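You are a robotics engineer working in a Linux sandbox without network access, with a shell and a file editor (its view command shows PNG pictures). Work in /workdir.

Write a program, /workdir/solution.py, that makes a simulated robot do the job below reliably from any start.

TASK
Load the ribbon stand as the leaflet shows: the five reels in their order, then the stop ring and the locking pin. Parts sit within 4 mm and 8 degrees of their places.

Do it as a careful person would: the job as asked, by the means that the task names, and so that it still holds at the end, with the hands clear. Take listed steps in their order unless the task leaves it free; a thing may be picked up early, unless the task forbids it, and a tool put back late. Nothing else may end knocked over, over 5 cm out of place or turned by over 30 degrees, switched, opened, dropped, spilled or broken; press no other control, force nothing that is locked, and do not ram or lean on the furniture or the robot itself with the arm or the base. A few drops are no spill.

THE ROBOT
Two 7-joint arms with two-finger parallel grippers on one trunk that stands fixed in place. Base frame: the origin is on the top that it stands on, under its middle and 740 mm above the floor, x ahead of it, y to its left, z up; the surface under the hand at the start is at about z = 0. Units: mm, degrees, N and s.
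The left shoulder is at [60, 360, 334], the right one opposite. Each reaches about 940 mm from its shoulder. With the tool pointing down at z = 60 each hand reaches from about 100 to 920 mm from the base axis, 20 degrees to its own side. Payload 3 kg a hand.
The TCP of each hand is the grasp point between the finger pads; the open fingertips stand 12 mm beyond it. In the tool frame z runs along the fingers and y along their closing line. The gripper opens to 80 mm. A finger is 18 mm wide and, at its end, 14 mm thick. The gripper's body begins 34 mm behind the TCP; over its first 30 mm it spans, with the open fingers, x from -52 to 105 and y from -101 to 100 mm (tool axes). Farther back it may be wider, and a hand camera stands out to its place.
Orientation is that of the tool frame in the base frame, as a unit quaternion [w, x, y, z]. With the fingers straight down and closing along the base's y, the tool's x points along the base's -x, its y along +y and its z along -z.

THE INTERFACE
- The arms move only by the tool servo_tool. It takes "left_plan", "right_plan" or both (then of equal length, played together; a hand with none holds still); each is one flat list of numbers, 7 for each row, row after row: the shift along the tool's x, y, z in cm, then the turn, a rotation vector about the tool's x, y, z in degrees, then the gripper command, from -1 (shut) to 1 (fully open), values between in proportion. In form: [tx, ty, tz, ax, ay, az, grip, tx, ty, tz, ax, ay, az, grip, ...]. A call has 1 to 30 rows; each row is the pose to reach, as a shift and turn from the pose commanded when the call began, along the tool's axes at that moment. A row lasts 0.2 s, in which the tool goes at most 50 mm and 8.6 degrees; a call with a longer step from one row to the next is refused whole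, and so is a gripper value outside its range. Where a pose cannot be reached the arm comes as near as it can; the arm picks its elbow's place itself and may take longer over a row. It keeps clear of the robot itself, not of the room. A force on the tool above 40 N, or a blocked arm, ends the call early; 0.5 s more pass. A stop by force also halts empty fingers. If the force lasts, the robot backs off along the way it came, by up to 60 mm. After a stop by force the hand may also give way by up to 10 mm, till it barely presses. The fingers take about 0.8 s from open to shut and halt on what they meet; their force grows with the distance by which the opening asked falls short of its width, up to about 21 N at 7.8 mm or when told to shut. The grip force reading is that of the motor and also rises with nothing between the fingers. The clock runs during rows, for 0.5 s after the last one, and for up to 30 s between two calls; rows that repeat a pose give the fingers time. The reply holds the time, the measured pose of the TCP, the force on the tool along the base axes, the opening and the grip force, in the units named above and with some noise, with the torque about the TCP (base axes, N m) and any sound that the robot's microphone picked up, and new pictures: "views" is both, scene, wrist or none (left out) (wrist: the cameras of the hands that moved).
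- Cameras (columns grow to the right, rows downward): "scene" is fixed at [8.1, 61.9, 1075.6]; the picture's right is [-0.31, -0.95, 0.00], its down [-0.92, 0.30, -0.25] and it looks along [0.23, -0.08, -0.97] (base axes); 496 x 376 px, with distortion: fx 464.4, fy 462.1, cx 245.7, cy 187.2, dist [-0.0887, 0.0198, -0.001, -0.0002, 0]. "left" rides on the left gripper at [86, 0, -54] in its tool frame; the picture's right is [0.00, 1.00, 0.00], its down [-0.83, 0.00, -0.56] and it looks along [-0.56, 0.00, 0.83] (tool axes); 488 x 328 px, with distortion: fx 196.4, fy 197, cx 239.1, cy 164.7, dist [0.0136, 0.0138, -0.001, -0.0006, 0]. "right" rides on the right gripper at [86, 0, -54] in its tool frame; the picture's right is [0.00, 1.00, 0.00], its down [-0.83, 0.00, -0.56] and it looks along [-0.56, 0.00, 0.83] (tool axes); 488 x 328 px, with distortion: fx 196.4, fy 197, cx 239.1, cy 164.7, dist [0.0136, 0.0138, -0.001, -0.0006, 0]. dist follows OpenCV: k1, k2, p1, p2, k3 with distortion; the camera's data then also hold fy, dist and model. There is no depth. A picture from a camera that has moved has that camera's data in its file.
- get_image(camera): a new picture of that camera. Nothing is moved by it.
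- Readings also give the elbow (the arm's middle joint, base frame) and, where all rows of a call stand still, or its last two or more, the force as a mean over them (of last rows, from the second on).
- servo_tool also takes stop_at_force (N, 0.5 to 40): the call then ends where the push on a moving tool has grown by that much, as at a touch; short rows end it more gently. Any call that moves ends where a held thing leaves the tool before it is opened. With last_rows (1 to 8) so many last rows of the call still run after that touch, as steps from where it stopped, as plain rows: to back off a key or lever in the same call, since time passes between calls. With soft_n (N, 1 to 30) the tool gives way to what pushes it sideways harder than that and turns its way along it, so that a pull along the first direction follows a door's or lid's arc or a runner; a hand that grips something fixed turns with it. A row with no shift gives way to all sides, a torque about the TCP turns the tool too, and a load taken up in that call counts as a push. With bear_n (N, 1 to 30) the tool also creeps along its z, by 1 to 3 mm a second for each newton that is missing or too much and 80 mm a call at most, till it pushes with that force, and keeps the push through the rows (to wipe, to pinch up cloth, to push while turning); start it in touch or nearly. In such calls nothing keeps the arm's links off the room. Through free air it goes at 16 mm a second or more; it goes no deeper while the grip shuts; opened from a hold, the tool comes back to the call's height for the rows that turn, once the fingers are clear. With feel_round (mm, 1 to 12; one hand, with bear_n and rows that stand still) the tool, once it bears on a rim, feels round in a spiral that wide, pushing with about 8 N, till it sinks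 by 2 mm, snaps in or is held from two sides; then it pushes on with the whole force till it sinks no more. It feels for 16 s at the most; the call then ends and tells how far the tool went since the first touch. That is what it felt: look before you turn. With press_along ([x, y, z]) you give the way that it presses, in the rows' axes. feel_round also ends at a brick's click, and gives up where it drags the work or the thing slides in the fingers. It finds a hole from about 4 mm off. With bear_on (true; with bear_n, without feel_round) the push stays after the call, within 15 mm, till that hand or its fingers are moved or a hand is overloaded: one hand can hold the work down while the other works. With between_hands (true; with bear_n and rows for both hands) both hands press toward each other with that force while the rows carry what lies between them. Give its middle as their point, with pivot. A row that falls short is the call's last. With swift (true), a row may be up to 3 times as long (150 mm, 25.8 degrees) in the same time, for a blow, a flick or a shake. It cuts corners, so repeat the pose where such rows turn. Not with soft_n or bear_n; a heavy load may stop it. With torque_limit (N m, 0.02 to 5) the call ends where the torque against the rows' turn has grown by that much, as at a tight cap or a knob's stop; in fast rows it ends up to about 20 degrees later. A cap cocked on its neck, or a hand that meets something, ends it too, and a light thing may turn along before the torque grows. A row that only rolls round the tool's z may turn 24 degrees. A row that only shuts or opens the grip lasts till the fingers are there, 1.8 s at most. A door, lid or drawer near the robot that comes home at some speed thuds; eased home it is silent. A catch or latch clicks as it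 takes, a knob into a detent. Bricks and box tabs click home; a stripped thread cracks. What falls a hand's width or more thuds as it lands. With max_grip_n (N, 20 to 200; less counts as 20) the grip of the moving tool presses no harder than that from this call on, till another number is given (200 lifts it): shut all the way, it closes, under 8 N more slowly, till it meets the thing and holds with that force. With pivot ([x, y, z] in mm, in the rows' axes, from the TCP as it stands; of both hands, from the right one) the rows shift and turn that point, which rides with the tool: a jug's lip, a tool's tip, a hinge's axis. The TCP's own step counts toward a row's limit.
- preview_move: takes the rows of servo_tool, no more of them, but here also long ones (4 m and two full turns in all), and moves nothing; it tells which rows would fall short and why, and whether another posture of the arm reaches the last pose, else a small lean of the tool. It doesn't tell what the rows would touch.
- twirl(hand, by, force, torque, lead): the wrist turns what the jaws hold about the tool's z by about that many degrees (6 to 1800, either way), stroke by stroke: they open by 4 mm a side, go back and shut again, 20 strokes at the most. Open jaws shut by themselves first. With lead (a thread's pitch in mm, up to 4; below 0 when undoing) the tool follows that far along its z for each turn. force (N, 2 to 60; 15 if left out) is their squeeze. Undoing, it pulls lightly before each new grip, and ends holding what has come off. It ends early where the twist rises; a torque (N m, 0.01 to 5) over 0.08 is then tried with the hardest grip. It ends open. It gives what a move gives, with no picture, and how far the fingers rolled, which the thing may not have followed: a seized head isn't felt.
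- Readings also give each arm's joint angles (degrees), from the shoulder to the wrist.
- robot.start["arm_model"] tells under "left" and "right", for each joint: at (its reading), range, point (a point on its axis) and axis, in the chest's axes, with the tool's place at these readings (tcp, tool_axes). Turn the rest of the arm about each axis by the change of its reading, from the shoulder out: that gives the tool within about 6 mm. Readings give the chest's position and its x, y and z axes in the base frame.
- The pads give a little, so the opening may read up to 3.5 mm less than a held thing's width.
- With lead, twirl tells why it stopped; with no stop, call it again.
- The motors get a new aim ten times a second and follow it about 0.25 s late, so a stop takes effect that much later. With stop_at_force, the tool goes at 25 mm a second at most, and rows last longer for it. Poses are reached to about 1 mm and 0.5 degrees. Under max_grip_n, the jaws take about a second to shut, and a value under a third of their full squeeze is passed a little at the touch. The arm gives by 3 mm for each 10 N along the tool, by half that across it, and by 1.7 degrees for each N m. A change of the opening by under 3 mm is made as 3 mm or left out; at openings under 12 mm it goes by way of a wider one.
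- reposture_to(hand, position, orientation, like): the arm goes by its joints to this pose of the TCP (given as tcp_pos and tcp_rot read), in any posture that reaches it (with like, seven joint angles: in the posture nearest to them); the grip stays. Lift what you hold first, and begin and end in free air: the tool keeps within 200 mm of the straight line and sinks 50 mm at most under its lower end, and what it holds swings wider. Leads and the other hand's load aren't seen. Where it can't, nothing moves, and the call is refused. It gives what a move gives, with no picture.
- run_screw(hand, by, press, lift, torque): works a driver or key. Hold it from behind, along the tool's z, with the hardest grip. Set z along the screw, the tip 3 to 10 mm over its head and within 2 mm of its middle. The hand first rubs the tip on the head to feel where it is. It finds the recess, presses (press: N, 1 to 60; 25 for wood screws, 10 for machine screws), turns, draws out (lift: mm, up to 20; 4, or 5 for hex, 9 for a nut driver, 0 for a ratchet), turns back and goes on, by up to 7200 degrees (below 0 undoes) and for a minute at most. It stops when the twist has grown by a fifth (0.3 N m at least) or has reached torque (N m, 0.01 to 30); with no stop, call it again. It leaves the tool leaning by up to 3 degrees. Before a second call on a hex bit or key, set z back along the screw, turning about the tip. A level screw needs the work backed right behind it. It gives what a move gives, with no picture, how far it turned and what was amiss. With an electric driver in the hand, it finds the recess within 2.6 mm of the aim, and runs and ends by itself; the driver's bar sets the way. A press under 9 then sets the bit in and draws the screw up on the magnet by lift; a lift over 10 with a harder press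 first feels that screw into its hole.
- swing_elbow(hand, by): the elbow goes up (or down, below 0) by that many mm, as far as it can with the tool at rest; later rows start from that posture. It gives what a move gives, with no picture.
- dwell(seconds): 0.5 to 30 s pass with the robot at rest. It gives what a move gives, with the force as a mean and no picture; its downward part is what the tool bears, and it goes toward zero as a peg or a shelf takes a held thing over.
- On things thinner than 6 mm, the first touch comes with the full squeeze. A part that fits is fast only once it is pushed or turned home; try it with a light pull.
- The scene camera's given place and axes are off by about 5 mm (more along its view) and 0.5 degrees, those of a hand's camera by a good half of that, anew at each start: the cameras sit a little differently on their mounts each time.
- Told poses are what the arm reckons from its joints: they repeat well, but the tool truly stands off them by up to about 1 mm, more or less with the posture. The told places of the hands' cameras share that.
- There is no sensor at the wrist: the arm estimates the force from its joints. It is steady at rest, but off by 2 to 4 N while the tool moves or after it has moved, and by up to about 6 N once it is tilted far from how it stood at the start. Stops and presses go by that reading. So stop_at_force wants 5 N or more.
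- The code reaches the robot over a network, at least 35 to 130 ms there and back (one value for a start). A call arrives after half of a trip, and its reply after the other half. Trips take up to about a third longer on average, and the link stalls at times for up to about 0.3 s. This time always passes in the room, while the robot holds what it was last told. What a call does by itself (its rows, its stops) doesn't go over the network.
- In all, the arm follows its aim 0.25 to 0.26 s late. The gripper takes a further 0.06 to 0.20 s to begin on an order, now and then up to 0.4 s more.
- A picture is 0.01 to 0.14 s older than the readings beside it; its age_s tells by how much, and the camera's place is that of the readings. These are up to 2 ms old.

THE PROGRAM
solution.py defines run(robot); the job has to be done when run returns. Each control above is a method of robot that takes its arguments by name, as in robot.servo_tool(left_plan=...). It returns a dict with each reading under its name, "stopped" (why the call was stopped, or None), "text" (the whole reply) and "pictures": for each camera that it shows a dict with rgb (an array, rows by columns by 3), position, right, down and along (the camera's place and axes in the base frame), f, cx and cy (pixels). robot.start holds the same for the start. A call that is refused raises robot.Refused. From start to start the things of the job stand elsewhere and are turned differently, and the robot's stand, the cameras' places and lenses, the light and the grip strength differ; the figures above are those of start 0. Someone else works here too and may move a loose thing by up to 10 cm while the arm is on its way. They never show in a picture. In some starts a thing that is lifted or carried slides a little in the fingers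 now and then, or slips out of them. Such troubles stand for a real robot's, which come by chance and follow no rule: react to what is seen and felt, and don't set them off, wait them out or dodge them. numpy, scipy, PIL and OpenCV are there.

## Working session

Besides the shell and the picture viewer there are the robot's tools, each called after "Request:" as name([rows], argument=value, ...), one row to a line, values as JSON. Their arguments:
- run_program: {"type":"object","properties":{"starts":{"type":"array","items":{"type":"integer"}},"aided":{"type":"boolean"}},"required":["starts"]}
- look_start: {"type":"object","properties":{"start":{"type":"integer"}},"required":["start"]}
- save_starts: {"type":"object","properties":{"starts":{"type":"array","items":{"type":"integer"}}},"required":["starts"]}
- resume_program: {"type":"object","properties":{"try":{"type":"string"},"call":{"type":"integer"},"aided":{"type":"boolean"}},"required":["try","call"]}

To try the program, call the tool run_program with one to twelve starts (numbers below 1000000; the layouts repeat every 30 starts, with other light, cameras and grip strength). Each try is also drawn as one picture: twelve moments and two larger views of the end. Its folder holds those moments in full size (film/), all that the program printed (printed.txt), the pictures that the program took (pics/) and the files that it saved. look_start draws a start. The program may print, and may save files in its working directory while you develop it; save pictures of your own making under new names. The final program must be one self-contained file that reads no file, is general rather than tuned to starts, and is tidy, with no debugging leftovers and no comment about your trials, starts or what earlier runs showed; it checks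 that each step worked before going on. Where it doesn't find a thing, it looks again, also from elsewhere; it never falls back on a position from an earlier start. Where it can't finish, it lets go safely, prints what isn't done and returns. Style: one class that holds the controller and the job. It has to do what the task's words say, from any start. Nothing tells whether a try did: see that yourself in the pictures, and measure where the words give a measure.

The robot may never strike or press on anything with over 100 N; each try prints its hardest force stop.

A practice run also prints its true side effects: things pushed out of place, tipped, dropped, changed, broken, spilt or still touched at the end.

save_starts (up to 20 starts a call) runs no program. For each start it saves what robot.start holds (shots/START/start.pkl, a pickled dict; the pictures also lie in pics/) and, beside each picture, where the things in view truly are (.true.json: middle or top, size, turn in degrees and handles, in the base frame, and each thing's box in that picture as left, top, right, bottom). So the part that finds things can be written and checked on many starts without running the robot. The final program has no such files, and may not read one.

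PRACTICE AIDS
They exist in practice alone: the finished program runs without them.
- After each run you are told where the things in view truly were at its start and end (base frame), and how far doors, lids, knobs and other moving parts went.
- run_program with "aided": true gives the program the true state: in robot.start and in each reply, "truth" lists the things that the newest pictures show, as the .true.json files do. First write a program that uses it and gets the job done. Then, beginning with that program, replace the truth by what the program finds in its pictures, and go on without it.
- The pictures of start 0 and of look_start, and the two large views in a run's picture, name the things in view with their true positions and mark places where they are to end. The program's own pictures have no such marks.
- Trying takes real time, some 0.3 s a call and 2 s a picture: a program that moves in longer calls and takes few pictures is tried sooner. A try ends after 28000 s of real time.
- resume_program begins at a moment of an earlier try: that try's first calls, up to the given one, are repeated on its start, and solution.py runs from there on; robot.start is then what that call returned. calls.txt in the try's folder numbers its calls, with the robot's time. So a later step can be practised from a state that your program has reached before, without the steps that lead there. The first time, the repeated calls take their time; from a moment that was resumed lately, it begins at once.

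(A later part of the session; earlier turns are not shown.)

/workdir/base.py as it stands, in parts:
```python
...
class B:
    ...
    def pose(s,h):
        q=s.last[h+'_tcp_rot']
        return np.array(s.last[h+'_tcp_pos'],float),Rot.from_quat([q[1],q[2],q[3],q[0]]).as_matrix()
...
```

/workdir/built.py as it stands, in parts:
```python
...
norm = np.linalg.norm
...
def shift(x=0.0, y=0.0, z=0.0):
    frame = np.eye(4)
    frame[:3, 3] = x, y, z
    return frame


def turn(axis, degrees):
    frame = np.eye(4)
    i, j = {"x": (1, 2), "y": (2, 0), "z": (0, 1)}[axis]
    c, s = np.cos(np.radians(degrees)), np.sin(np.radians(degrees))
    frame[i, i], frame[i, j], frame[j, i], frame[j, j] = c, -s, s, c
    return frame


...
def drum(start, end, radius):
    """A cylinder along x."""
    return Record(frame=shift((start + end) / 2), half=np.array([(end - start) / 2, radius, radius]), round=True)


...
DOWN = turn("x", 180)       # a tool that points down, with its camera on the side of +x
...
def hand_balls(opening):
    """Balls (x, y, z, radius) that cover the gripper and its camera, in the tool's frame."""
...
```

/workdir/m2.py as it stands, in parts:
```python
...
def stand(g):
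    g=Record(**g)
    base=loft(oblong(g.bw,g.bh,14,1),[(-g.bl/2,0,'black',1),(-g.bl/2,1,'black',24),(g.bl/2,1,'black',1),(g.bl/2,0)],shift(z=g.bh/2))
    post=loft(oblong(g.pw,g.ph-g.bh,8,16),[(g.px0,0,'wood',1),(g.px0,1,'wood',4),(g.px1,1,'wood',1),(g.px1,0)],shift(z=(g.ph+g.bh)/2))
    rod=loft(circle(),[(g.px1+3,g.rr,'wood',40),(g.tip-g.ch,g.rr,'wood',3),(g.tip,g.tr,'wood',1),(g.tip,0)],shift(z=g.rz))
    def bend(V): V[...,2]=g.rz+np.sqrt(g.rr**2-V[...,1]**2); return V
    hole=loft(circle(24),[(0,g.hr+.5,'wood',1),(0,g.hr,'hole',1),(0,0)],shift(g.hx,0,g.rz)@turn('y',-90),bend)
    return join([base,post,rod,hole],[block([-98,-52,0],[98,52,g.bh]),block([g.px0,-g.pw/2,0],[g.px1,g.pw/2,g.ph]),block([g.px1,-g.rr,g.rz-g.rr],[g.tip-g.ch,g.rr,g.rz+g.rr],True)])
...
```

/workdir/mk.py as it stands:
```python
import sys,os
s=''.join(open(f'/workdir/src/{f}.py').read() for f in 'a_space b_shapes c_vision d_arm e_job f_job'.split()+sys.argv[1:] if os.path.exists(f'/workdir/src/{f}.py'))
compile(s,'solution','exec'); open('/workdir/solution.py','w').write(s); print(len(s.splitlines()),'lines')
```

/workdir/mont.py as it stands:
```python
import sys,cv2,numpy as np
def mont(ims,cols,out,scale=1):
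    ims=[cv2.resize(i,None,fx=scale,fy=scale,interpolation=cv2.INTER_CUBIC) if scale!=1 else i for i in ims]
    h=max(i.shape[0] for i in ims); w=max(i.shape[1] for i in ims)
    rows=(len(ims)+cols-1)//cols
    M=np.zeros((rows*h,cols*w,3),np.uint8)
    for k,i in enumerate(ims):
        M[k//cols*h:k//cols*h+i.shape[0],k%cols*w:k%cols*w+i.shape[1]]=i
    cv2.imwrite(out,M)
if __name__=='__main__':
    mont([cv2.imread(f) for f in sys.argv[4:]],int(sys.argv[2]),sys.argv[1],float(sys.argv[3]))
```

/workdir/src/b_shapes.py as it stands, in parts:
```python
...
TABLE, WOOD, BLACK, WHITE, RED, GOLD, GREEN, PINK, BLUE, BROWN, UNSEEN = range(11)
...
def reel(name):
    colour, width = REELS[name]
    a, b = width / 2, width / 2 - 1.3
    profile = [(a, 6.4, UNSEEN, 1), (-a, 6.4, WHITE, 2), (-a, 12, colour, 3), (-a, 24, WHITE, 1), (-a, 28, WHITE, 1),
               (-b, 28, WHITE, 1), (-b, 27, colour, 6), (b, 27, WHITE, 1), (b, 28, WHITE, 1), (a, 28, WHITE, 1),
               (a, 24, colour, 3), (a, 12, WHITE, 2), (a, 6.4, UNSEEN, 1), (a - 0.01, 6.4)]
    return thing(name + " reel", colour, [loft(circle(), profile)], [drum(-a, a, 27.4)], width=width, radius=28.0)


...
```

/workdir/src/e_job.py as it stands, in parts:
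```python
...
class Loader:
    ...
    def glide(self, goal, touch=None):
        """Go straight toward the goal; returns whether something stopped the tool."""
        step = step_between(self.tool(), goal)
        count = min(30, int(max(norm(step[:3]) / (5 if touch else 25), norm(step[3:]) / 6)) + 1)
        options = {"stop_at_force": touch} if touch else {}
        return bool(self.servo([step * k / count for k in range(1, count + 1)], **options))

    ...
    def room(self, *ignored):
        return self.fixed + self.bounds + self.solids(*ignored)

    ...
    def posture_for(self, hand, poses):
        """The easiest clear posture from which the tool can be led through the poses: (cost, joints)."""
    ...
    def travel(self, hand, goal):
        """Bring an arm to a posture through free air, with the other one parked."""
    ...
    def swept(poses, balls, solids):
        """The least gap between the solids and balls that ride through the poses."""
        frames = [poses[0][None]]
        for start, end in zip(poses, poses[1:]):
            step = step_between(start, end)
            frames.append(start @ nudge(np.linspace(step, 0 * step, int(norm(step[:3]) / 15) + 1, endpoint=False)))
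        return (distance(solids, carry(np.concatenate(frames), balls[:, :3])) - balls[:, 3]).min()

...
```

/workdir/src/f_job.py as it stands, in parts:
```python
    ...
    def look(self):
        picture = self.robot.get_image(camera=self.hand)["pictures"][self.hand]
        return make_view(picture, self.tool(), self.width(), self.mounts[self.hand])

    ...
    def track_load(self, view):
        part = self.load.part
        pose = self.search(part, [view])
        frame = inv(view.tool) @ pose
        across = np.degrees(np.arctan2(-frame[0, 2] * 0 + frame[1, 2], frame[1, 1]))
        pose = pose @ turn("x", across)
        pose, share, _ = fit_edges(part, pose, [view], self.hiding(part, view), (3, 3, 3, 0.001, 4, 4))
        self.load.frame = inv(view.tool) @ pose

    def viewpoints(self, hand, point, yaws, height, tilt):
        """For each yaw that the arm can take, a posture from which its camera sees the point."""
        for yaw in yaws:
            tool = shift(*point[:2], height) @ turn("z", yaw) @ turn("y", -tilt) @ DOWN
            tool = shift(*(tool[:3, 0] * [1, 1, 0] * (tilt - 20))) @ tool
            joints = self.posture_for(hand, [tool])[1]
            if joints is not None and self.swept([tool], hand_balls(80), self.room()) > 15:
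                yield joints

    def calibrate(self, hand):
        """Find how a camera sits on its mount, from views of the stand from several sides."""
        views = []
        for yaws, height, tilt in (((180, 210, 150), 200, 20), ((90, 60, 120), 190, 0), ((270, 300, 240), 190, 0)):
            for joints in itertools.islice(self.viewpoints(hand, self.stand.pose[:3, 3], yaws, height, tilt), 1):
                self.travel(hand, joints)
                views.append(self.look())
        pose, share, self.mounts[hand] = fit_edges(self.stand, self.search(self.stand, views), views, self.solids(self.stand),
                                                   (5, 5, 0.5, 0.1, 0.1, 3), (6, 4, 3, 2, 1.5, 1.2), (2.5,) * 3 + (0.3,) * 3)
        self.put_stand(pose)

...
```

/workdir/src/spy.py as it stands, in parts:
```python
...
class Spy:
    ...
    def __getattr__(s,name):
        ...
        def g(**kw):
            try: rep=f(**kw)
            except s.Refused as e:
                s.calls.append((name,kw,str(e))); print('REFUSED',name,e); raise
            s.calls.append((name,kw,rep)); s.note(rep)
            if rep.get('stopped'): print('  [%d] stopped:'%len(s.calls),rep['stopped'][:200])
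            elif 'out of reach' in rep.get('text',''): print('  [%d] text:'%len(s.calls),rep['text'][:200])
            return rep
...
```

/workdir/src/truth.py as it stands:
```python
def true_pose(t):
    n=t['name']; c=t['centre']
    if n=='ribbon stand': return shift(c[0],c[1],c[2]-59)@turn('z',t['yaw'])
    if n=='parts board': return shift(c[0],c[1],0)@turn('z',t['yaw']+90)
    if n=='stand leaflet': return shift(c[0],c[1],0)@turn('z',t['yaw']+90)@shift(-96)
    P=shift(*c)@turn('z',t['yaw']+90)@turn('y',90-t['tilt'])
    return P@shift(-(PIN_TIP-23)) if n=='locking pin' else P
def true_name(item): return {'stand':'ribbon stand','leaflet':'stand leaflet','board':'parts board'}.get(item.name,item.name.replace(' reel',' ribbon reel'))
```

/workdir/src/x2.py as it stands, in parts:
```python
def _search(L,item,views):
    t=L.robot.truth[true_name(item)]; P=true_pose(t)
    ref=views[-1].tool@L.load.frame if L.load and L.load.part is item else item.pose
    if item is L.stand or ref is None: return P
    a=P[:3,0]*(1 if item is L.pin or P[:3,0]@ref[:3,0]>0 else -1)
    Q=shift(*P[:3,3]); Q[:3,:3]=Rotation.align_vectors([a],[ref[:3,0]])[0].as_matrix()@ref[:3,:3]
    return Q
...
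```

View /workdir/v/a.png

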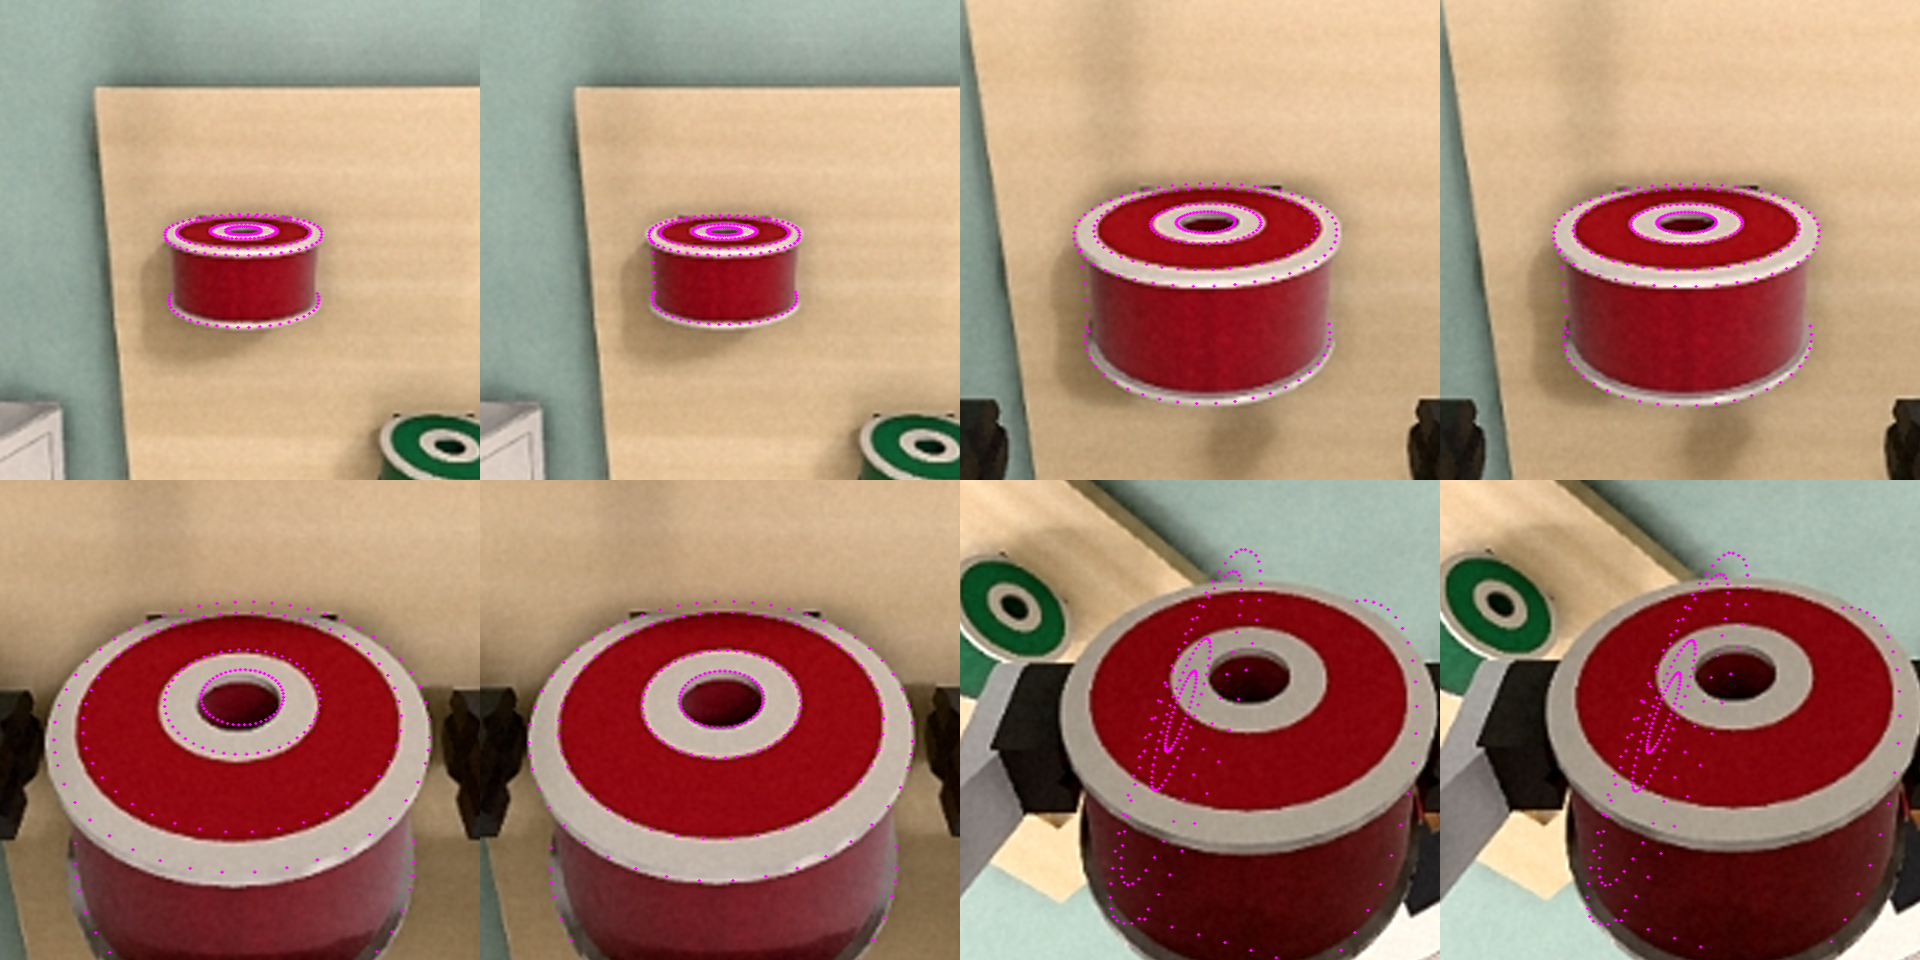

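```bash
cd /workdir
python3 - <<'E'
p='src/x2.py'; s=open(p).read()
s=s.replace("    if item is L.stand or ref is None: return P\n","    if L.load and L.load.part is item: return ref\n    if item is L.stand or ref is None: return P\n")
open(p,'w').write(s)
p='src/b_shapes.py'; s=open(p).read()
s=s.replace("(-b, 27, colour, 6), (b, 27, WHITE, 1)","(-b, 26, colour, 6), (b, 26, WHITE, 1)").replace("drum(-a, a, 27.4)","drum(-a, a, 26.2), drum(-a, -b, 28), drum(b, a, 28)")
open(p,'w').write(s)
p='src/f_job.py'; s=open(p).read()
s=s.replace("across = np.degrees(np.arctan2(-frame[0, 2] * 0 + frame[1, 2], frame[1, 1]))","across = np.degrees(np.arctan2(frame[1, 2], frame[1, 1]))")
open(p,'w').write(s)
p='src/spy.py'; s=open(p).read()
s=s.replace("rep['text'][:200])","[l for l in rep['text'].splitlines() if 'out of reach' in l])")
open(p,'w').write(s)
E
python3 mk.py truth spy x2
```

```text
976 lines
```

Request:
run_program(starts=[1], aided=true)

```text
start 1: the program ran to its end; ended at 73 s after 52 calls; force stops 0; side effects: ribbons red is still touched; picture: runs/011_start1/film.png
truly, at the start (base frame, mm): ribbon stand middle [280.0, -90.0, 59.0], turned -41.0 degrees; red ribbon reel middle [438.0, -375.0, 39.0], turned -176.0 degrees; gold ribbon reel middle [315.0, 107.0, 39.0], turned -170.0 degrees; green ribbon reel middle [347.0, -292.0, 39.0], turned -176.0 degrees; pink ribbon reel middle [388.0, 211.0, 39.0], turned -170.0 degrees; blue ribbon reel middle [268.0, -387.0, 39.0], turned -176.0 degrees; locking pin middle [474.0, 230.0, 10.0], turned 4.0 degrees; stand leaflet middle [615.0, -80.0, 133.0], turned -90.0 degrees; parts board middle [350.0, -336.0, 8.0], turned -86.0 degrees
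truly, at the end (base frame, mm): ribbon stand middle [280.0, -90.0, 59.0], turned -41.0 degrees; red ribbon reel middle [352.0, -165.0, 140.0], turned -132.0 degrees; gold ribbon reel middle [315.0, 107.0, 39.0], turned -170.0 degrees; green ribbon reel middle [347.0, -292.0, 39.0], turned -176.0 degrees; pink ribbon reel middle [388.0, 211.0, 39.0], turned -170.0 degrees; blue ribbon reel middle [268.0, -387.0, 39.0], turned -176.0 degrees; stop ring middle [231.0, 93.0, 30.0], turned -170.0 degrees; locking pin middle [474.0, 230.0, 10.0], turned 4.0 degrees; parts board middle [350.0, -336.0, 8.0], turned -86.0 degrees; stand leaflet middle [654.0, -87.0, 133.0], turned -90.0 degrees; parts board middle [311.0, 157.0, 8.0], turned -80.0 degrees
  fit stand 3 [-0.3  0.3 -0.5  0.   0.1 -0.4] 0.93 [ 2.26 -0.9  -0.58 -0.09  0.28  0.33]
  fit stand 3 [-0.6 -0.2 -0.8 -0.1  0.  -0.5] 0.92 [ 1.63 -0.93 -0.74  0.08 -0.06  0.1 ]
== red reel 35
  fit red reel 1 [ 0.2 -0.6  0.4 -0.  -0.   0.1] 0.92 
  fit red reel 2 [ 0.3 -0.5  0.7 -0.   0.1  0. ] 0.92 
  fit red reel 3 [ 0.3 -0.4  0.1 -0.  -0.1  0.1] 0.91 
  fit red reel 1 [ 0.2  0.7 -0.   0.  -0.2 -0.1] 0.94 
  fit stand 1 [-1.1 -0.3 -0.7 -0.   0.  -0.3] 1.0 
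  [52] stopped: stopped in row 19 (left hand): the arm was blocked (hand on something outside); the commanded pose is now the measured one
Traceback (most recent call last):
  File "solution.py", line 941, in run
    try: body(spy)
         ~~~~^^^^^
  File "solution.py", line 972, in body
    L.fetch(p)
    ~~~~~~~^^^
  File "solution.py", line 905, in fetch
    (self.insert_pin if part is self.pin else self.thread)(plan)
    ~~~~~~~~~~~~~~~~~~~~~~~~~~~~~~~~~~~~~~~~~~~~~~~~~~~~~~^^^^^^
  File "solution.py", line 862, in thread
    end = self.line_up(plan)
  File "solution.py", line 858, in line_up
    self.move(entry, within, touch=TOUCH + 2)
    ~~~~~~~~~^^^^^^^^^^^^^^^^^^^^^^^^^^^^^^^^
  File "solution.py", line 491, in move
    raise RuntimeError("the hand met something on its way")
RuntimeError: the hand met something on its way

real 98 cpu 2 calls 52 pics 14
```

```bash
cd /workdir; python3 - <<'E'
from devlib import *
st,C=pickle.load(open('runs/011_start1/calls.pkl','rb'))
for i,(n,k,r) in enumerate(C):
    if i<30: continue
    t={t['name']:t['centre'] for t in r.get('truth') or []}
    print(i+1,n,r.get('time'),r.get('left_tcp_pos'),r.get('left_joint angles'),r.get('left_ft_force'),t.get('stand leaflet'))
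print(C[-1][2]['text']); print(np.reshape(C[-1][1]['left_plan'],(-1,7))[[0,-1]].round(2))
E
```

```text
31 reposture_to 40.2 [257.9, -66.3, 165.2] [30.2, 13.5, 37.2, 128.7, -15.5, 60.0, -74.5] [-0.8, -3.3, -1.3] [615.0, -80.0, 133.0]
32 reposture_to 42.1 [231.6, -59.2, 157.4] [-0.6, 28.9, 70.4, 129.9, -30.7, 65.2, -123.9] [1.8, -2.1, -1.1] [615.0, -80.0, 133.0]
33 reposture_to 44.0 [280.3, -69.6, 289.7] [-31.8, 46.1, 104.3, 131.2, -47.6, 70.9, -172.4] [-0.6, -1.4, 0.8] [615.0, -80.0, 133.0]
34 reposture_to 45.2 [280.0, -69.5, 190.3] [-24.1, 45.5, 88.8, 135.6, -56.2, 59.1, -168.5] [-0.5, -0.6, -0.4] [615.0, -80.0, 133.0]
35 get_image None None None None [615.0, -80.0, 133.0]
36 reposture_to 48.1 [388.9, -239.4, 203.3] [6.3, 55.6, 68.8, 96.1, -49.8, 60.6, -179.3] [-1.3, -0.5, -0.6] [615.0, -80.0, 133.0]
37 reposture_to 50.0 [437.2, -363.5, 175.4] [35.4, 67.1, 51.4, 56.8, -46.3, 62.6, -188.5] [0.1, -0.3, -0.1] [615.0, -80.0, 133.0]
38 servo_tool 51.1 [437.0, -363.5, 175.2] [35.4, 67.1, 51.4, 56.9, -46.3, 62.5, -188.4] [0.3, -0.2, 0.1] [615.0, -80.0, 133.0]
39 get_image None None None None [615.0, -80.0, 133.0]
40 servo_tool 52.6 [436.9, -364.1, 93.5] [37.1, 73.3, 47.8, 56.0, -48.2, 56.0, -188.2] [-0.6, -0.4, -1.0] [615.0, -80.0, 133.0]
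41 get_image None None None None [615.0, -80.0, 133.0]
42 servo_tool 55.5 [437.6, -374.4, 38.9] [42.7, 82.0, 45.9, 44.4, -47.7, 55.6, -192.0] [-0.5, -2.7, 0.3] [615.0, -80.0, 133.0]
43 servo_tool 56.2 [437.7, -375.6, 40.1] [43.8, 82.7, 45.8, 41.8, -47.1, 57.3, -192.3] [-0.3, -2.5, -0.5] [615.0, -80.0, 133.0]
44 get_image None None None None [615.0, -80.0, 133.0]
45 servo_tool 57.1 [437.7, -375.5, 39.0] [43.0, 82.2, 45.8, 43.7, -47.6, 55.8, -192.2] [-0.9, -3.0, -0.1] [615.0, -80.0, 133.0]
46 servo_tool 58.5 [437.6, -375.5, 38.8] [43.0, 82.2, 45.8, 43.6, -47.6, 55.8, -192.2] [-0.9, -3.1, -0.2] [615.0, -80.0, 133.0]
47 servo_tool 60.0 [437.3, -375.6, 63.3] [41.8, 79.1, 46.3, 46.6, -47.2, 56.7, -191.4] [-0.7, -2.8, -1.3] [615.0, -80.0, 133.0]
48 servo_tool 61.6 [437.8, -375.4, 175.2] [39.5, 68.8, 48.7, 50.5, -44.0, 64.0, -190.9] [0.7, -1.2, -1.4] [615.0, -80.0, 133.0]
49 reposture_to 64.9 [349.8, -306.9, 156.7] [47.6, 47.8, 26.3, 76.9, -20.9, 63.0, -87.7] [0.1, -2.0, -0.9] [615.0, -80.0, 133.0]
50 reposture_to 68.0 [363.7, -163.6, 174.9] [55.0, 26.3, 4.3, 104.1, 2.2, 61.0, 16.0] [-1.7, -0.5, -0.3] [615.0, -80.0, 133.0]
51 get_image None None None None [615.0, -80.0, 133.0]
52 servo_tool 73.1 [352.4, -164.4, 141.0] [13.1, 57.9, 31.4, 98.1, 63.4, 88.4, -57.7] [-0.7, 1.1, -0.4] [654.0, -87.0, 133.0]
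time: 73.1
left_tcp_pos: [352.4, -164.4, 141.0]
left_tcp_rot: [0.327, -0.307, -0.56, 0.696]
left_ft_force: [-0.7, 1.1, -0.4]
left_moment: [-0.01, -0.11, 0.18]
left_gripper_width: 55.1
left_finger_force: 36.1
left_joint angles: [13.1, 57.9, 31.4, 98.1, 63.4, 88.4, -57.7]
left_elbow: [348.0, 249.2, 442.0]
right_tcp_pos: [250.0, -360.0, 697.0]
right_tcp_rot: [-0.001, -0.001, 1.0, 0.001]
right_ft_force: [-1.1, -0.2, -0.1]
right_moment: [-0.02, -0.03, 0.02]
right_gripper_width: 80.0
right_finger_force: 0.0
right_joint angles: [0.3, -44.9, -0.1, 99.9, 0.0, 125.1, 0.1]
right_elbow: [-104.9, -360.9, 615.9]
left joints allow a turn about the tool's z of: [180.0, -180.0]
the left wrist leant on something, up to 37 N
chest position: [0.1, -0.1, 334.1]
chest axes: [[1.0, 0.0, 0.0], [0.0, 1.0, 0.0], [0.0, 0.0, 1.0]]
stops so far: 1
stopped in row 19 (left hand): the arm was blocked (hand on something outside); the commanded pose is now the measured one
[[-5.0000e-02  0.0000e+00  2.6000e-01  5.8600e+00 -4.0000e-02  1.2600e+00
  -1.0000e+00]
 [-1.6300e+00  8.0000e-02  7.7600e+00  1.7573e+02 -1.2700e+00  3.7770e+01
  -1.0000e+00]]
```

View /workdir/runs/011_start1/film.png

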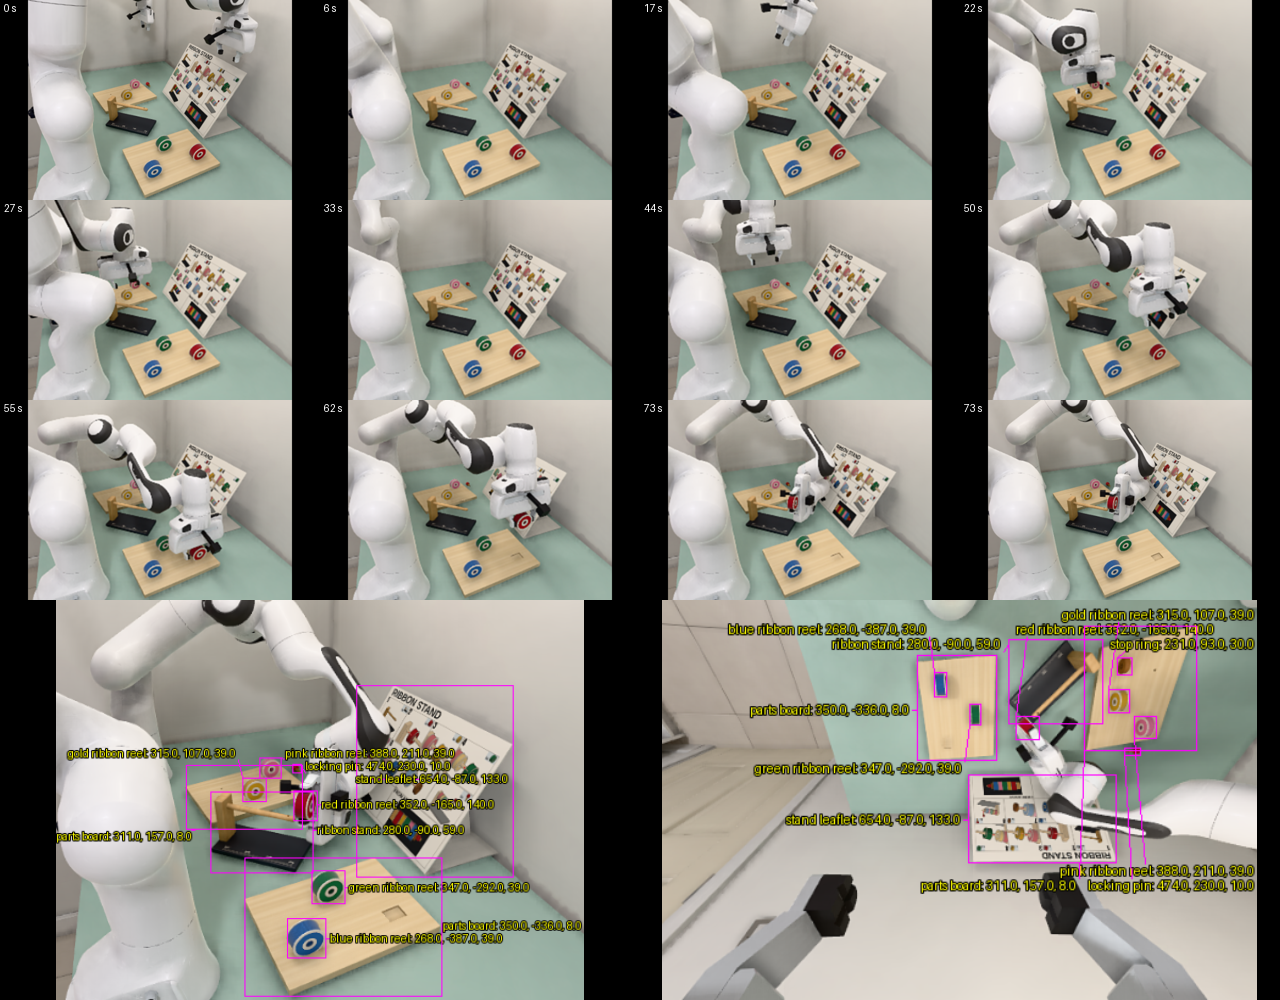

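```bash
cd /workdir
python3 - <<'E'
p='src/f_job.py'; s=open(p).read()
s=s.replace("across = np.degrees(np.arctan2(frame[1, 2], frame[1, 1]))","across = (np.degrees(np.arctan2(frame[1, 2], frame[1, 1])) + 90) % 180 - 90")
a=s.index("    def viewpoints"); b=s.index("        pose, share, self.mounts")
s=s[:a]+'''    def look_at(self, point, hands, yaws, height, tilt=15):
        """A view of a point from the easiest of the yaws; None if no arm can take one."""
        best = (np.inf, None, None)
        for hand, yaw in itertools.product(hands, yaws):
            tool = shift(*point[:2], height) @ turn("z", yaw) @ turn("y", -tilt) @ DOWN
            if self.swept([tool], hand_balls(80), self.room()) > 15:
                best = min(best, (*self.posture_for(hand, [tool]), hand), key=lambda option: option[0])
        if best[0] < np.inf:
            self.travel(best[2], best[1])
            return self.look()
        return None

    def calibrate(self, hand):
        """Find how a camera sits on its mount, from views of the stand from several sides."""
        views = [self.look_at(self.stand.pose[:3, 3], [hand], np.add(yaw, (0, 20, -20)), height, tilt)
                 for yaw, height, tilt in ((80, 200, 0), (180, 220, 20), (280, 200, 0))]
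        views = [view for view in views if view]
'''+s[b:]
open(p,'w').write(s)
p='src/e_job.py'; s=open(p).read()
s=s.replace("""        count = min(30, int(max(norm(step[:3]) / (5""","""        if norm(step[3:]) > 25:
            raise RuntimeError("the hand would have to turn too far this near to things")
        count = min(30, int(max(norm(step[:3]) / (5""")
open(p,'w').write(s)
E
python3 mk.py truth spy x2
```

```text
979 lines
```

Request:
run_program(starts=[1], aided=true)

```text
start 1: the program ran to its end; ended at 319 s after 247 calls; force stops 0; side effects: ribbons pin is still touched; picture: runs/012_start1/film.png
truly, at the start (base frame, mm): ribbon stand middle [280.0, -90.0, 59.0], turned -41.0 degrees; red ribbon reel middle [438.0, -375.0, 39.0], turned -176.0 degrees; gold ribbon reel middle [315.0, 107.0, 39.0], turned -170.0 degrees; green ribbon reel middle [347.0, -292.0, 39.0], turned -176.0 degrees; pink ribbon reel middle [388.0, 211.0, 39.0], turned -170.0 degrees; blue ribbon reel middle [268.0, -387.0, 39.0], turned -176.0 degrees; locking pin middle [474.0, 230.0, 10.0], turned 4.0 degrees; stand leaflet middle [615.0, -80.0, 133.0], turned -90.0 degrees; parts board middle [350.0, -336.0, 8.0], turned -86.0 degrees
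truly, at the end (base frame, mm): ribbon stand middle [279.0, -90.0, 59.0], turned -42.0 degrees; red ribbon reel middle [233.0, -49.0, 95.0], turned -131.0 degrees; gold ribbon reel middle [250.0, -64.0, 95.0], turned 48.0 degrees; green ribbon reel middle [267.0, -79.0, 95.0], turned 48.0 degrees; pink ribbon reel middle [284.0, -95.0, 95.0], turned 48.0 degrees; blue ribbon reel middle [302.0, -110.0, 95.0], turned -132.0 degrees; stop ring middle [329.0, -134.0, 95.0], turned -132.0 degrees; locking pin middle [475.0, 232.0, 10.0], turned 5.0 degrees; parts board middle [311.0, 157.0, 8.0], turned -80.0 degrees; stand leaflet middle [617.0, -82.0, 133.0], turned -91.0 degrees
y as much as was asked; the commanded pose now lies on the row's line, as far along as the tool got
   end True [-0.4  0.6  1.4] [ 0.2 -0.4  0.4 -0.2  0.2 -0.1]
   stand [279.0, -90.0, 59.0] -42.0 held left
== stop ring 195
  fit stop ring 1 [-0.7 -0.  -1.3  0.   2.  -0.4] 0.92 
  fit stop ring 2 [0.  0.4 1.  0.  2.2 0.2] 0.81 
  fit stop ring 3 [ 0.5  0.4  2.  -0.   3.   0.2] 0.73 
  fit stop ring 1 [-2.   0.1 -0.6 -0.  -3.  -0.1] 0.8 
  fit stand 1 [-1.   2.1  1.1  0.3  0.2  0. ] 0.99 
  fit stop ring 1 [-0.1  0.   0.  -0.  -0.5  0.3] 0.68 
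  fit stand 2 [-1.   1.7  1.3  0.1  0.2  0.1] 0.77 
   in 10 False [-0.5  0.7 -0.9] [-0.6  0.3  0.  -0.   0.   0. ]
   in 18 False [ 0.6 -0.2 -0.4] [ 0.3 -0.4  0.2 -0.   0.   0. ]
   in 22 False [-3.7  1.3  0.9] [ 0.4  0.7 -0.1 -0.   0.   0. ]
   in 26 False [-2.7  3.8  4.2] [-0.   0.8  0.4 -0.  -0.1  0.1]
   in 30 False [-4.1  7.3  5.4] [ 0.5  0.5  0.2 -0.1  0.3  0.1]
  [224] stopped: stopped in row 3 (right hand): the force on the tool changed by as much as was asked; the commanded pose now lies on the row's line, as far along as the tool got
   in 40 True [-0.8  3.9  3.9] [ 5.3  0.9  0.   0.1  0.3 -0. ]
  [225] stopped: stopped in row 2 (right hand): the force on the tool changed by as much as was asked; the commanded pose now lies on the row's line, as far along as the tool got
   in 50 True [0.2 3.4 4. ] [14.5  1.  -0.9 -0.1  0.3 -0. ]
  [226] stopped: stopped in row 2 (right hand): the force on the tool changed by as much as was asked; the commanded pose now lies on the row's line, as far along as the tool got
   end True [1.4 4.7 4.6] [21.4  0.7 -1.9 -0.2  0.   0.2]
   stand [279.0, -90.0, 59.0] -42.0 held right
== locking pin 229
  fit locking pin 1 [-0.8  1.2  0.1 -0.  -0.3  0.8] 0.35 
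  fit locking pin 2 [ 0.2  0.8  1.4  0.  -1.5 -1.2] 0.29 
== locking pin 238
  fit locking pin 1 [-0.5 -1.4  0.6  0.  -0.3 -0.1] 0.3 
  fit locking pin 2 [-0.2 -0.3  2.4 -0.  -1.2  0.5] 0.26 
  fit locking pin 3 [ 0.5 -0.5  0.8 -0.   0.7 -0.1] 0.26 
Traceback (most recent call last):
  File "solution.py", line 944, in run
    try: body(spy)
         ~~~~^^^^^
  File "solution.py", line 975, in body
    L.fetch(p)
    ~~~~~~~^^^
  File "solution.py", line 906, in fetch
    if self.pick(part, plan):
       ~~~~~~~~~^^^^^^^^^^^^
  File "solution.py", line 830, in pick
    raise RuntimeError(f"the fingers did not close on the {part.name}")
RuntimeError: the fingers did not close on the locking pin

real 528 cpu 8 calls 247 pics 51
```

```bash
cd /workdir; cat runs/012*/printed.txt
```

```text
  fit stand 3 [-0.2  0.3  0.4 -0.1  0.1 -1. ] 0.92 [ 2.09  0.76 -1.86  0.27  0.27  0.82]
  fit stand 3 [-0.5 -0.3  0.2 -0.1  0.1 -0.4] 0.97 [ 1.57 -0.3  -2.36  0.1  -0.07  0.16]
== red reel 29
  fit red reel 1 [ 0.2 -0.7  1.9 -0.  -0.2 -0. ] 0.95 
  fit red reel 2 [ 0.2 -0.4  1.9  0.  -0.  -0.1] 0.93 
  fit red reel 3 [ 0.3 -0.3  1.8  0.  -0.   0. ] 0.91 
  fit red reel 1 [ 0.5 -0.6  0.2  0.   0.3  0.1] 0.96 
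  fit stand 1 [-1.6  0.4  0.3 -0.   0.  -0.5] 1.0 
  fit red reel 1 [-0.   0.  -0.4  0.  -0.2 -0. ] 0.95 
  fit stand 2 [-1.1  0.2  1.  -0.   0.  -0.6] 0.89 
   in 10 False [-1.3  0.4 -2.3] [ 0.3  0.4  0.1 -0.  -0.   0. ]
   in 18 False [-1.1 -0.6 -0.5] [-0.  -0.7 -0.  -0.  -0.   0. ]
   in 22 False [-1.7 -1.1 -1. ] [-0.1  0.4  0.1 -0.  -0.   0. ]
   in 26 False [-0.8 -0.3 -1.2] [-0.2  0.2  0.7 -0.  -0.   0. ]
   in 30 False [-1.4 -0.1  0.8] [ 0.6 -0.5  0.  -0.  -0.   0. ]
   in 40 False [-1.3 -0.2  3.1] [-0.2 -0.   0.1 -0.  -0.   0. ]
   in 50 False [-1.5 -0.8  2.9] [ 0.2  0.1  0.1 -0.   0.2  0.1]
   in 80 False [-1.2 -0.6  2.6] [-0.2 -0.2  0.1 -0.   0.2  0.1]
   in 110 False [-1.2  0.5  3.1] [ 0.1  0.3  0.3 -0.3 -0.1  0.2]
   in 140 False [-2.2  1.   3.9] [-0.4 -0.1  0.4  0.3 -0.2 -0.2]
   in 170 False [-1.3  2.5  2.8] [ 0.4 -0.1  0.4 -0.1  0.2 -0.3]
  [62] stopped: stopped in row 2 (left hand): the force on the tool changed by as much as was asked; the commanded pose now lies on the row's line, as far along as the tool got
   end True [-1.9  1.7  3.5] [ 0.9  0.2  0.2  0.  -0.1 -0.1]
   stand [279.0, -90.0, 59.0] -42.0 held left
== gold reel 65
  fit gold reel 1 [-1.4 -0.1  2.3 -0.   0.7  0.2] 0.85 
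  fit gold reel 2 [-1.3 -0.3  1.7  0.   0.6  0.1] 0.85 
  fit gold reel 3 [-1.3 -0.1  2.2  0.   0.1 -0. ] 0.86 
  fit gold reel 1 [-0.7 -0.5  0.   0.   0.3 -0. ] 0.97 
  fit stand 1 [-0.2  0.3  0.6 -0.1  0.   0.4] 1.0 
  fit gold reel 1 [ 0.7 -0.1  0.   0.  -0.2 -0. ] 0.97 
  fit stand 2 [-0.5  0.5  0.7 -0.1  0.2  0.4] 0.94 
   in 10 False [-0.9 -0.1 -0.7] [-0.1  1.   0.8  0.1  0.1  0. ]
   in 18 False [-0.8  1.8 -0.6] [ 0.5 -0.6  0.1  0.   0.   0. ]
   in 22 False [-0.9  0.7  0.7] [ 0.  -0.1 -0.5  0.   0.   0. ]
   in 26 False [-1.9  0.8  2.8] [ 0.3 -0.   1.4  0.   0.   0. ]
   in 30 False [-1.9  0.5  4.8] [0.4 0.1 1.3 0.  0.  0. ]
   in 40 False [-6.3 -0.8  8.7] [ 1.1 -0.1  1.6 -0.   0.3  0. ]
  [91] stopped: stopped in row 2 (left hand): the force on the tool changed by as much as was asked; the commanded pose now lies on the row's line, as far along as the tool got
   in 50 True [0.5 0.7 2.6] [11.2  0.2  3.8 -0.1  0.2  0. ]
   in 80 False [-1.7  3.1  2.5] [ 0.2 -0.   1.1  0.   0.1  0.2]
   in 110 False [-1.7  2.7  5.3] [-0.1 -0.   1.1  0.   0.1  0.2]
   in 140 False [-3.   2.1  8.7] [ 0.3 -0.   0.8 -0.1  0.  -0.2]
  [95] stopped: stopped in row 3 (left hand): the force on the tool changed by as much as was asked; the commanded pose now lies on the row's line, as far along as the tool got
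   end True [-2.3  1.1  1.3] [ 0.5 -0.2  1.   0.1  0.1 -0.1]
   stand [279.0, -90.0, 59.0] -42.0 held left
== green reel 98
  fit green reel 1 [-2.1 -0.4  2.4 -0.   0.2 -0.1] 0.86 
  fit green reel 2 [-1.5 -0.3  0.4 -0.   0.4 -0.1] 0.86 
  fit green reel 3 [-2.   0.   1.7  0.  -0.1 -0.3] 0.85 
  fit green reel 1 [ 0.2 -0.4 -0.4 -0.  -0.1  0.2] 0.96 
  fit stand 1 [-1.2  0.   0.4 -0.1  0.1  0.5] 1.0 
  fit green reel 1 [-0.3  0.3 -0.2 -0.  -0.1  0. ] 0.94 
  fit stand 2 [-0.9  0.3  0.9 -0.1  0.2  0.4] 0.88 
   in 10 False [-0.9  0.5  0.8] [-0.5 -0.2 -0.2 -0.1  0.1 -0. ]
   in 18 False [-0.6 -0.2  2.4] [-0.1 -0.  -0.4 -0.1  0.1 -0. ]
   in 22 False [-0.3  0.3  0.8] [ 0.4 -0.1  0.2 -0.1  0.1 -0. ]
   in 26 False [-0.3  0.5  1.3] [-0.6 -0.4  0.4 -0.1  0.1 -0. ]
   in 30 False [-1.9 -1.   3.3] [ 0.7 -0.5  0.5  0.1 -0.3  0. ]
   in 40 False [-1.3 -2.6  4.3] [ 0.8 -0.5  0.5  0.2 -0.2  0.1]
   in 50 False [-0.6 -2.6  5.3] [ 0.2 -0.4  0.4 -0.1  0.3 -0. ]
   in 80 False [-3.6 -4.1  4.3] [-0.2 -0.4  0.4  0.3 -0.1  0.3]
   in 110 False [-4.6 -5.5  5.3] [ 0.7 -0.4  0.4 -0.2  0.3 -0. ]
  [128] stopped: stopped in row 5 (left hand): the force on the tool changed by as much as was asked; the commanded pose now lies on the row's line, as far along as the tool got
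   end True [-3.4  1.6  0.7] [0.7 0.7 0.2 0.  0.1 0.2]
   stand [279.0, -90.0, 59.0] -42.0 held left
== pink reel 131
  fit pink reel 1 [-1.5 -0.3  2.  -0.   0.7  0.4] 0.85 
  fit pink reel 2 [-1.3 -0.3  0.   0.   0.7  0. ] 0.86 
  fit pink reel 3 [-1.7 -0.   1.8  0.  -0.  -0.2] 0.84 
  fit pink reel 1 [-0.5 -1.2  0.   0.  -0.3 -0.5] 0.97 
  fit stand 1 [-1.   0.5  0.4 -0.   0.1  0.4] 1.0 
  fit pink reel 1 [-0.2  0.1  0.   0.   0.1  0. ] 0.97 
  fit stand 2 [-0.9  0.4  1.1 -0.1  0.1  0.5] 0.95 
   in 10 False [-0.7  0.7 -0. ] [-0.  -0.2 -0.  -0.   0.   0. ]
   in 18 False [-2.   1.3  0.7] [-0.5  0.1 -0.  -0.   0.   0. ]
   in 22 False [-1.6  1.   1.1] [-0.4  0.3 -0.1 -0.   0.   0. ]
   in 26 False [-0.4 -0.1  1.6] [ 0.2 -0.5  0.9 -0.   0.   0. ]
   in 30 False [-0.8  0.3  3.4] [ 0.5 -0.1  0.3 -0.   0.   0. ]
   in 40 False [-1.2 -0.1  2.4] [ 0.  0.  0. -0.  0.  0.]
   in 50 False [-2.5  0.7  2.8] [ 0.4 -0.2  0.2 -0.   0.   0. ]
   in 80 False [-3.7 -1.   4.4] [-0.4  0.1  0.1 -0.  -0.   0.1]
  [160] stopped: stopped in row 5 (left hand): the force on the tool changed by as much as was asked; the commanded pose now lies on the row's line, as far along as the tool got
   end True [ 1.1 -1.7  5.9] [ 7.2  0.3  1.8 -0.2 -0.   0.3]
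   stand [279.0, -90.0, 59.0] -42.0 held left
== blue reel 163
  fit blue reel 1 [ 0.9 -0.5  2.8 -0.   0.3  0.1] 0.93 
  fit blue reel 2 [ 0.4 -0.   0.9  0.  -0.2 -0.1] 0.87 
  fit blue reel 3 [ 0.8 -0.1  1.5  0.   0.  -0.1] 0.86 
  fit blue reel 1 [-0.2  0.2  0.1 -0.   0.   0. ] 0.96 
  fit stand 1 [-0.7 -0.   0.6 -0.1  0.2  0.3] 1.0 
  fit blue reel 1 [ 0.9 -0.7 -0.2 -0.  -0.1  0.1] 0.94 
  fit stand 2 [-0.9  0.5  0.7 -0.1  0.3  0.4] 0.79 
   in 10 False [-1.6  1.3 -0.7] [-0.3  0.3  0.4  0.   0.  -0. ]
   in 18 False [-1.1  1.3 -1.9] [-0.   0.4  0.5  0.   0.  -0. ]
   in 22 False [ 0.2  0.8 -1.8] [-0.6 -0.4 -0.4  0.   0.  -0. ]
   in 26 False [-1.4  0.9 -1.1] [ 0.8  0.2  0.6  0.   0.  -0. ]
   in 30 False [-1.2  0.5  1.2] [-0.1  0.2  0.4  0.   0.  -0. ]
   in 40 False [-1.8  1.7  3. ] [ 0.5 -0.   0.5  0.   0.  -0. ]
   in 50 False [-2.2  0.4  6. ] [ 0.2  0.3  0.3 -0.   0.   0.1]
  [192] stopped: stopped in row 8 (left hand): the force on the tool changed by as much as was asked; the commanded pose now lies on the row's line, as far along as the tool got
   end True [-0.4  0.6  1.4] [ 0.2 -0.4  0.4 -0.2  0.2 -0.1]
   stand [279.0, -90.0, 59.0] -42.0 held left
== stop ring 195
  fit stop ring 1 [-0.7 -0.  -1.3  0.   2.  -0.4] 0.92 
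  fit stop ring 2 [0.  0.4 1.  0.  2.2 0.2] 0.81 
  fit stop ring 3 [ 0.5  0.4  2.  -0.   3.   0.2] 0.73 
  fit stop ring 1 [-2.   0.1 -0.6 -0.  -3.  -0.1] 0.8 
  fit stand 1 [-1.   2.1  1.1  0.3  0.2  0. ] 0.99 
  fit stop ring 1 [-0.1  0.   0.  -0.  -0.5  0.3] 0.68 
  fit stand 2 [-1.   1.7  1.3  0.1  0.2  0.1] 0.77 
   in 10 False [-0.5  0.7 -0.9] [-0.6  0.3  0.  -0.   0.   0. ]
   in 18 False [ 0.6 -0.2 -0.4] [ 0.3 -0.4  0.2 -0.   0.   0. ]
   in 22 False [-3.7  1.3  0.9] [ 0.4  0.7 -0.1 -0.   0.   0. ]
   in 26 False [-2.7  3.8  4.2] [-0.   0.8  0.4 -0.  -0.1  0.1]
   in 30 False [-4.1  7.3  5.4] [ 0.5  0.5  0.2 -0.1  0.3  0.1]
  [224] stopped: stopped in row 3 (right hand): the force on the tool changed by as much as was asked; the commanded pose now lies on the row's line, as far along as the tool got
   in 40 True [-0.8  3.9  3.9] [ 5.3  0.9  0.   0.1  0.3 -0. ]
  [225] stopped: stopped in row 2 (right hand): the force on the tool changed by as much as was asked; the commanded pose now lies on the row's line, as far along as the tool got
   in 50 True [0.2 3.4 4. ] [14.5  1.  -0.9 -0.1  0.3 -0. ]
  [226] stopped: stopped in row 2 (right hand): the force on the tool changed by as much as was asked; the commanded pose now lies on the row's line, as far along as the tool got
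   end True [1.4 4.7 4.6] [21.4  0.7 -1.9 -0.2  0.   0.2]
   stand [279.0, -90.0, 59.0] -42.0 held right
== locking pin 229
  fit locking pin 1 [-0.8  1.2  0.1 -0.  -0.3  0.8] 0.35 
  fit locking pin 2 [ 0.2  0.8  1.4  0.  -1.5 -1.2] 0.29 
== locking pin 238
  fit locking pin 1 [-0.5 -1.4  0.6  0.  -0.3 -0.1] 0.3 
  fit locking pin 2 [-0.2 -0.3  2.4 -0.  -1.2  0.5] 0.26 
  fit locking pin 3 [ 0.5 -0.5  0.8 -0.   0.7 -0.1] 0.26 
Traceback (most recent call last):
  File "solution.py", line 944, in run
    try: body(spy)
         ~~~~^^^^^
  File "solution.py", line 975, in body
    L.fetch(p)
    ~~~~~~~^^^
  File "solution.py", line 906, in fetch
    if self.pick(part, plan):
       ~~~~~~~~~^^^^^^^^^^^^
  File "solution.py", line 830, in pick
    raise RuntimeError(f"the fingers did not close on the {part.name}")
RuntimeError: the fingers did not close on the locking pin

real 528 cpu 8 calls 247 pics 51
```

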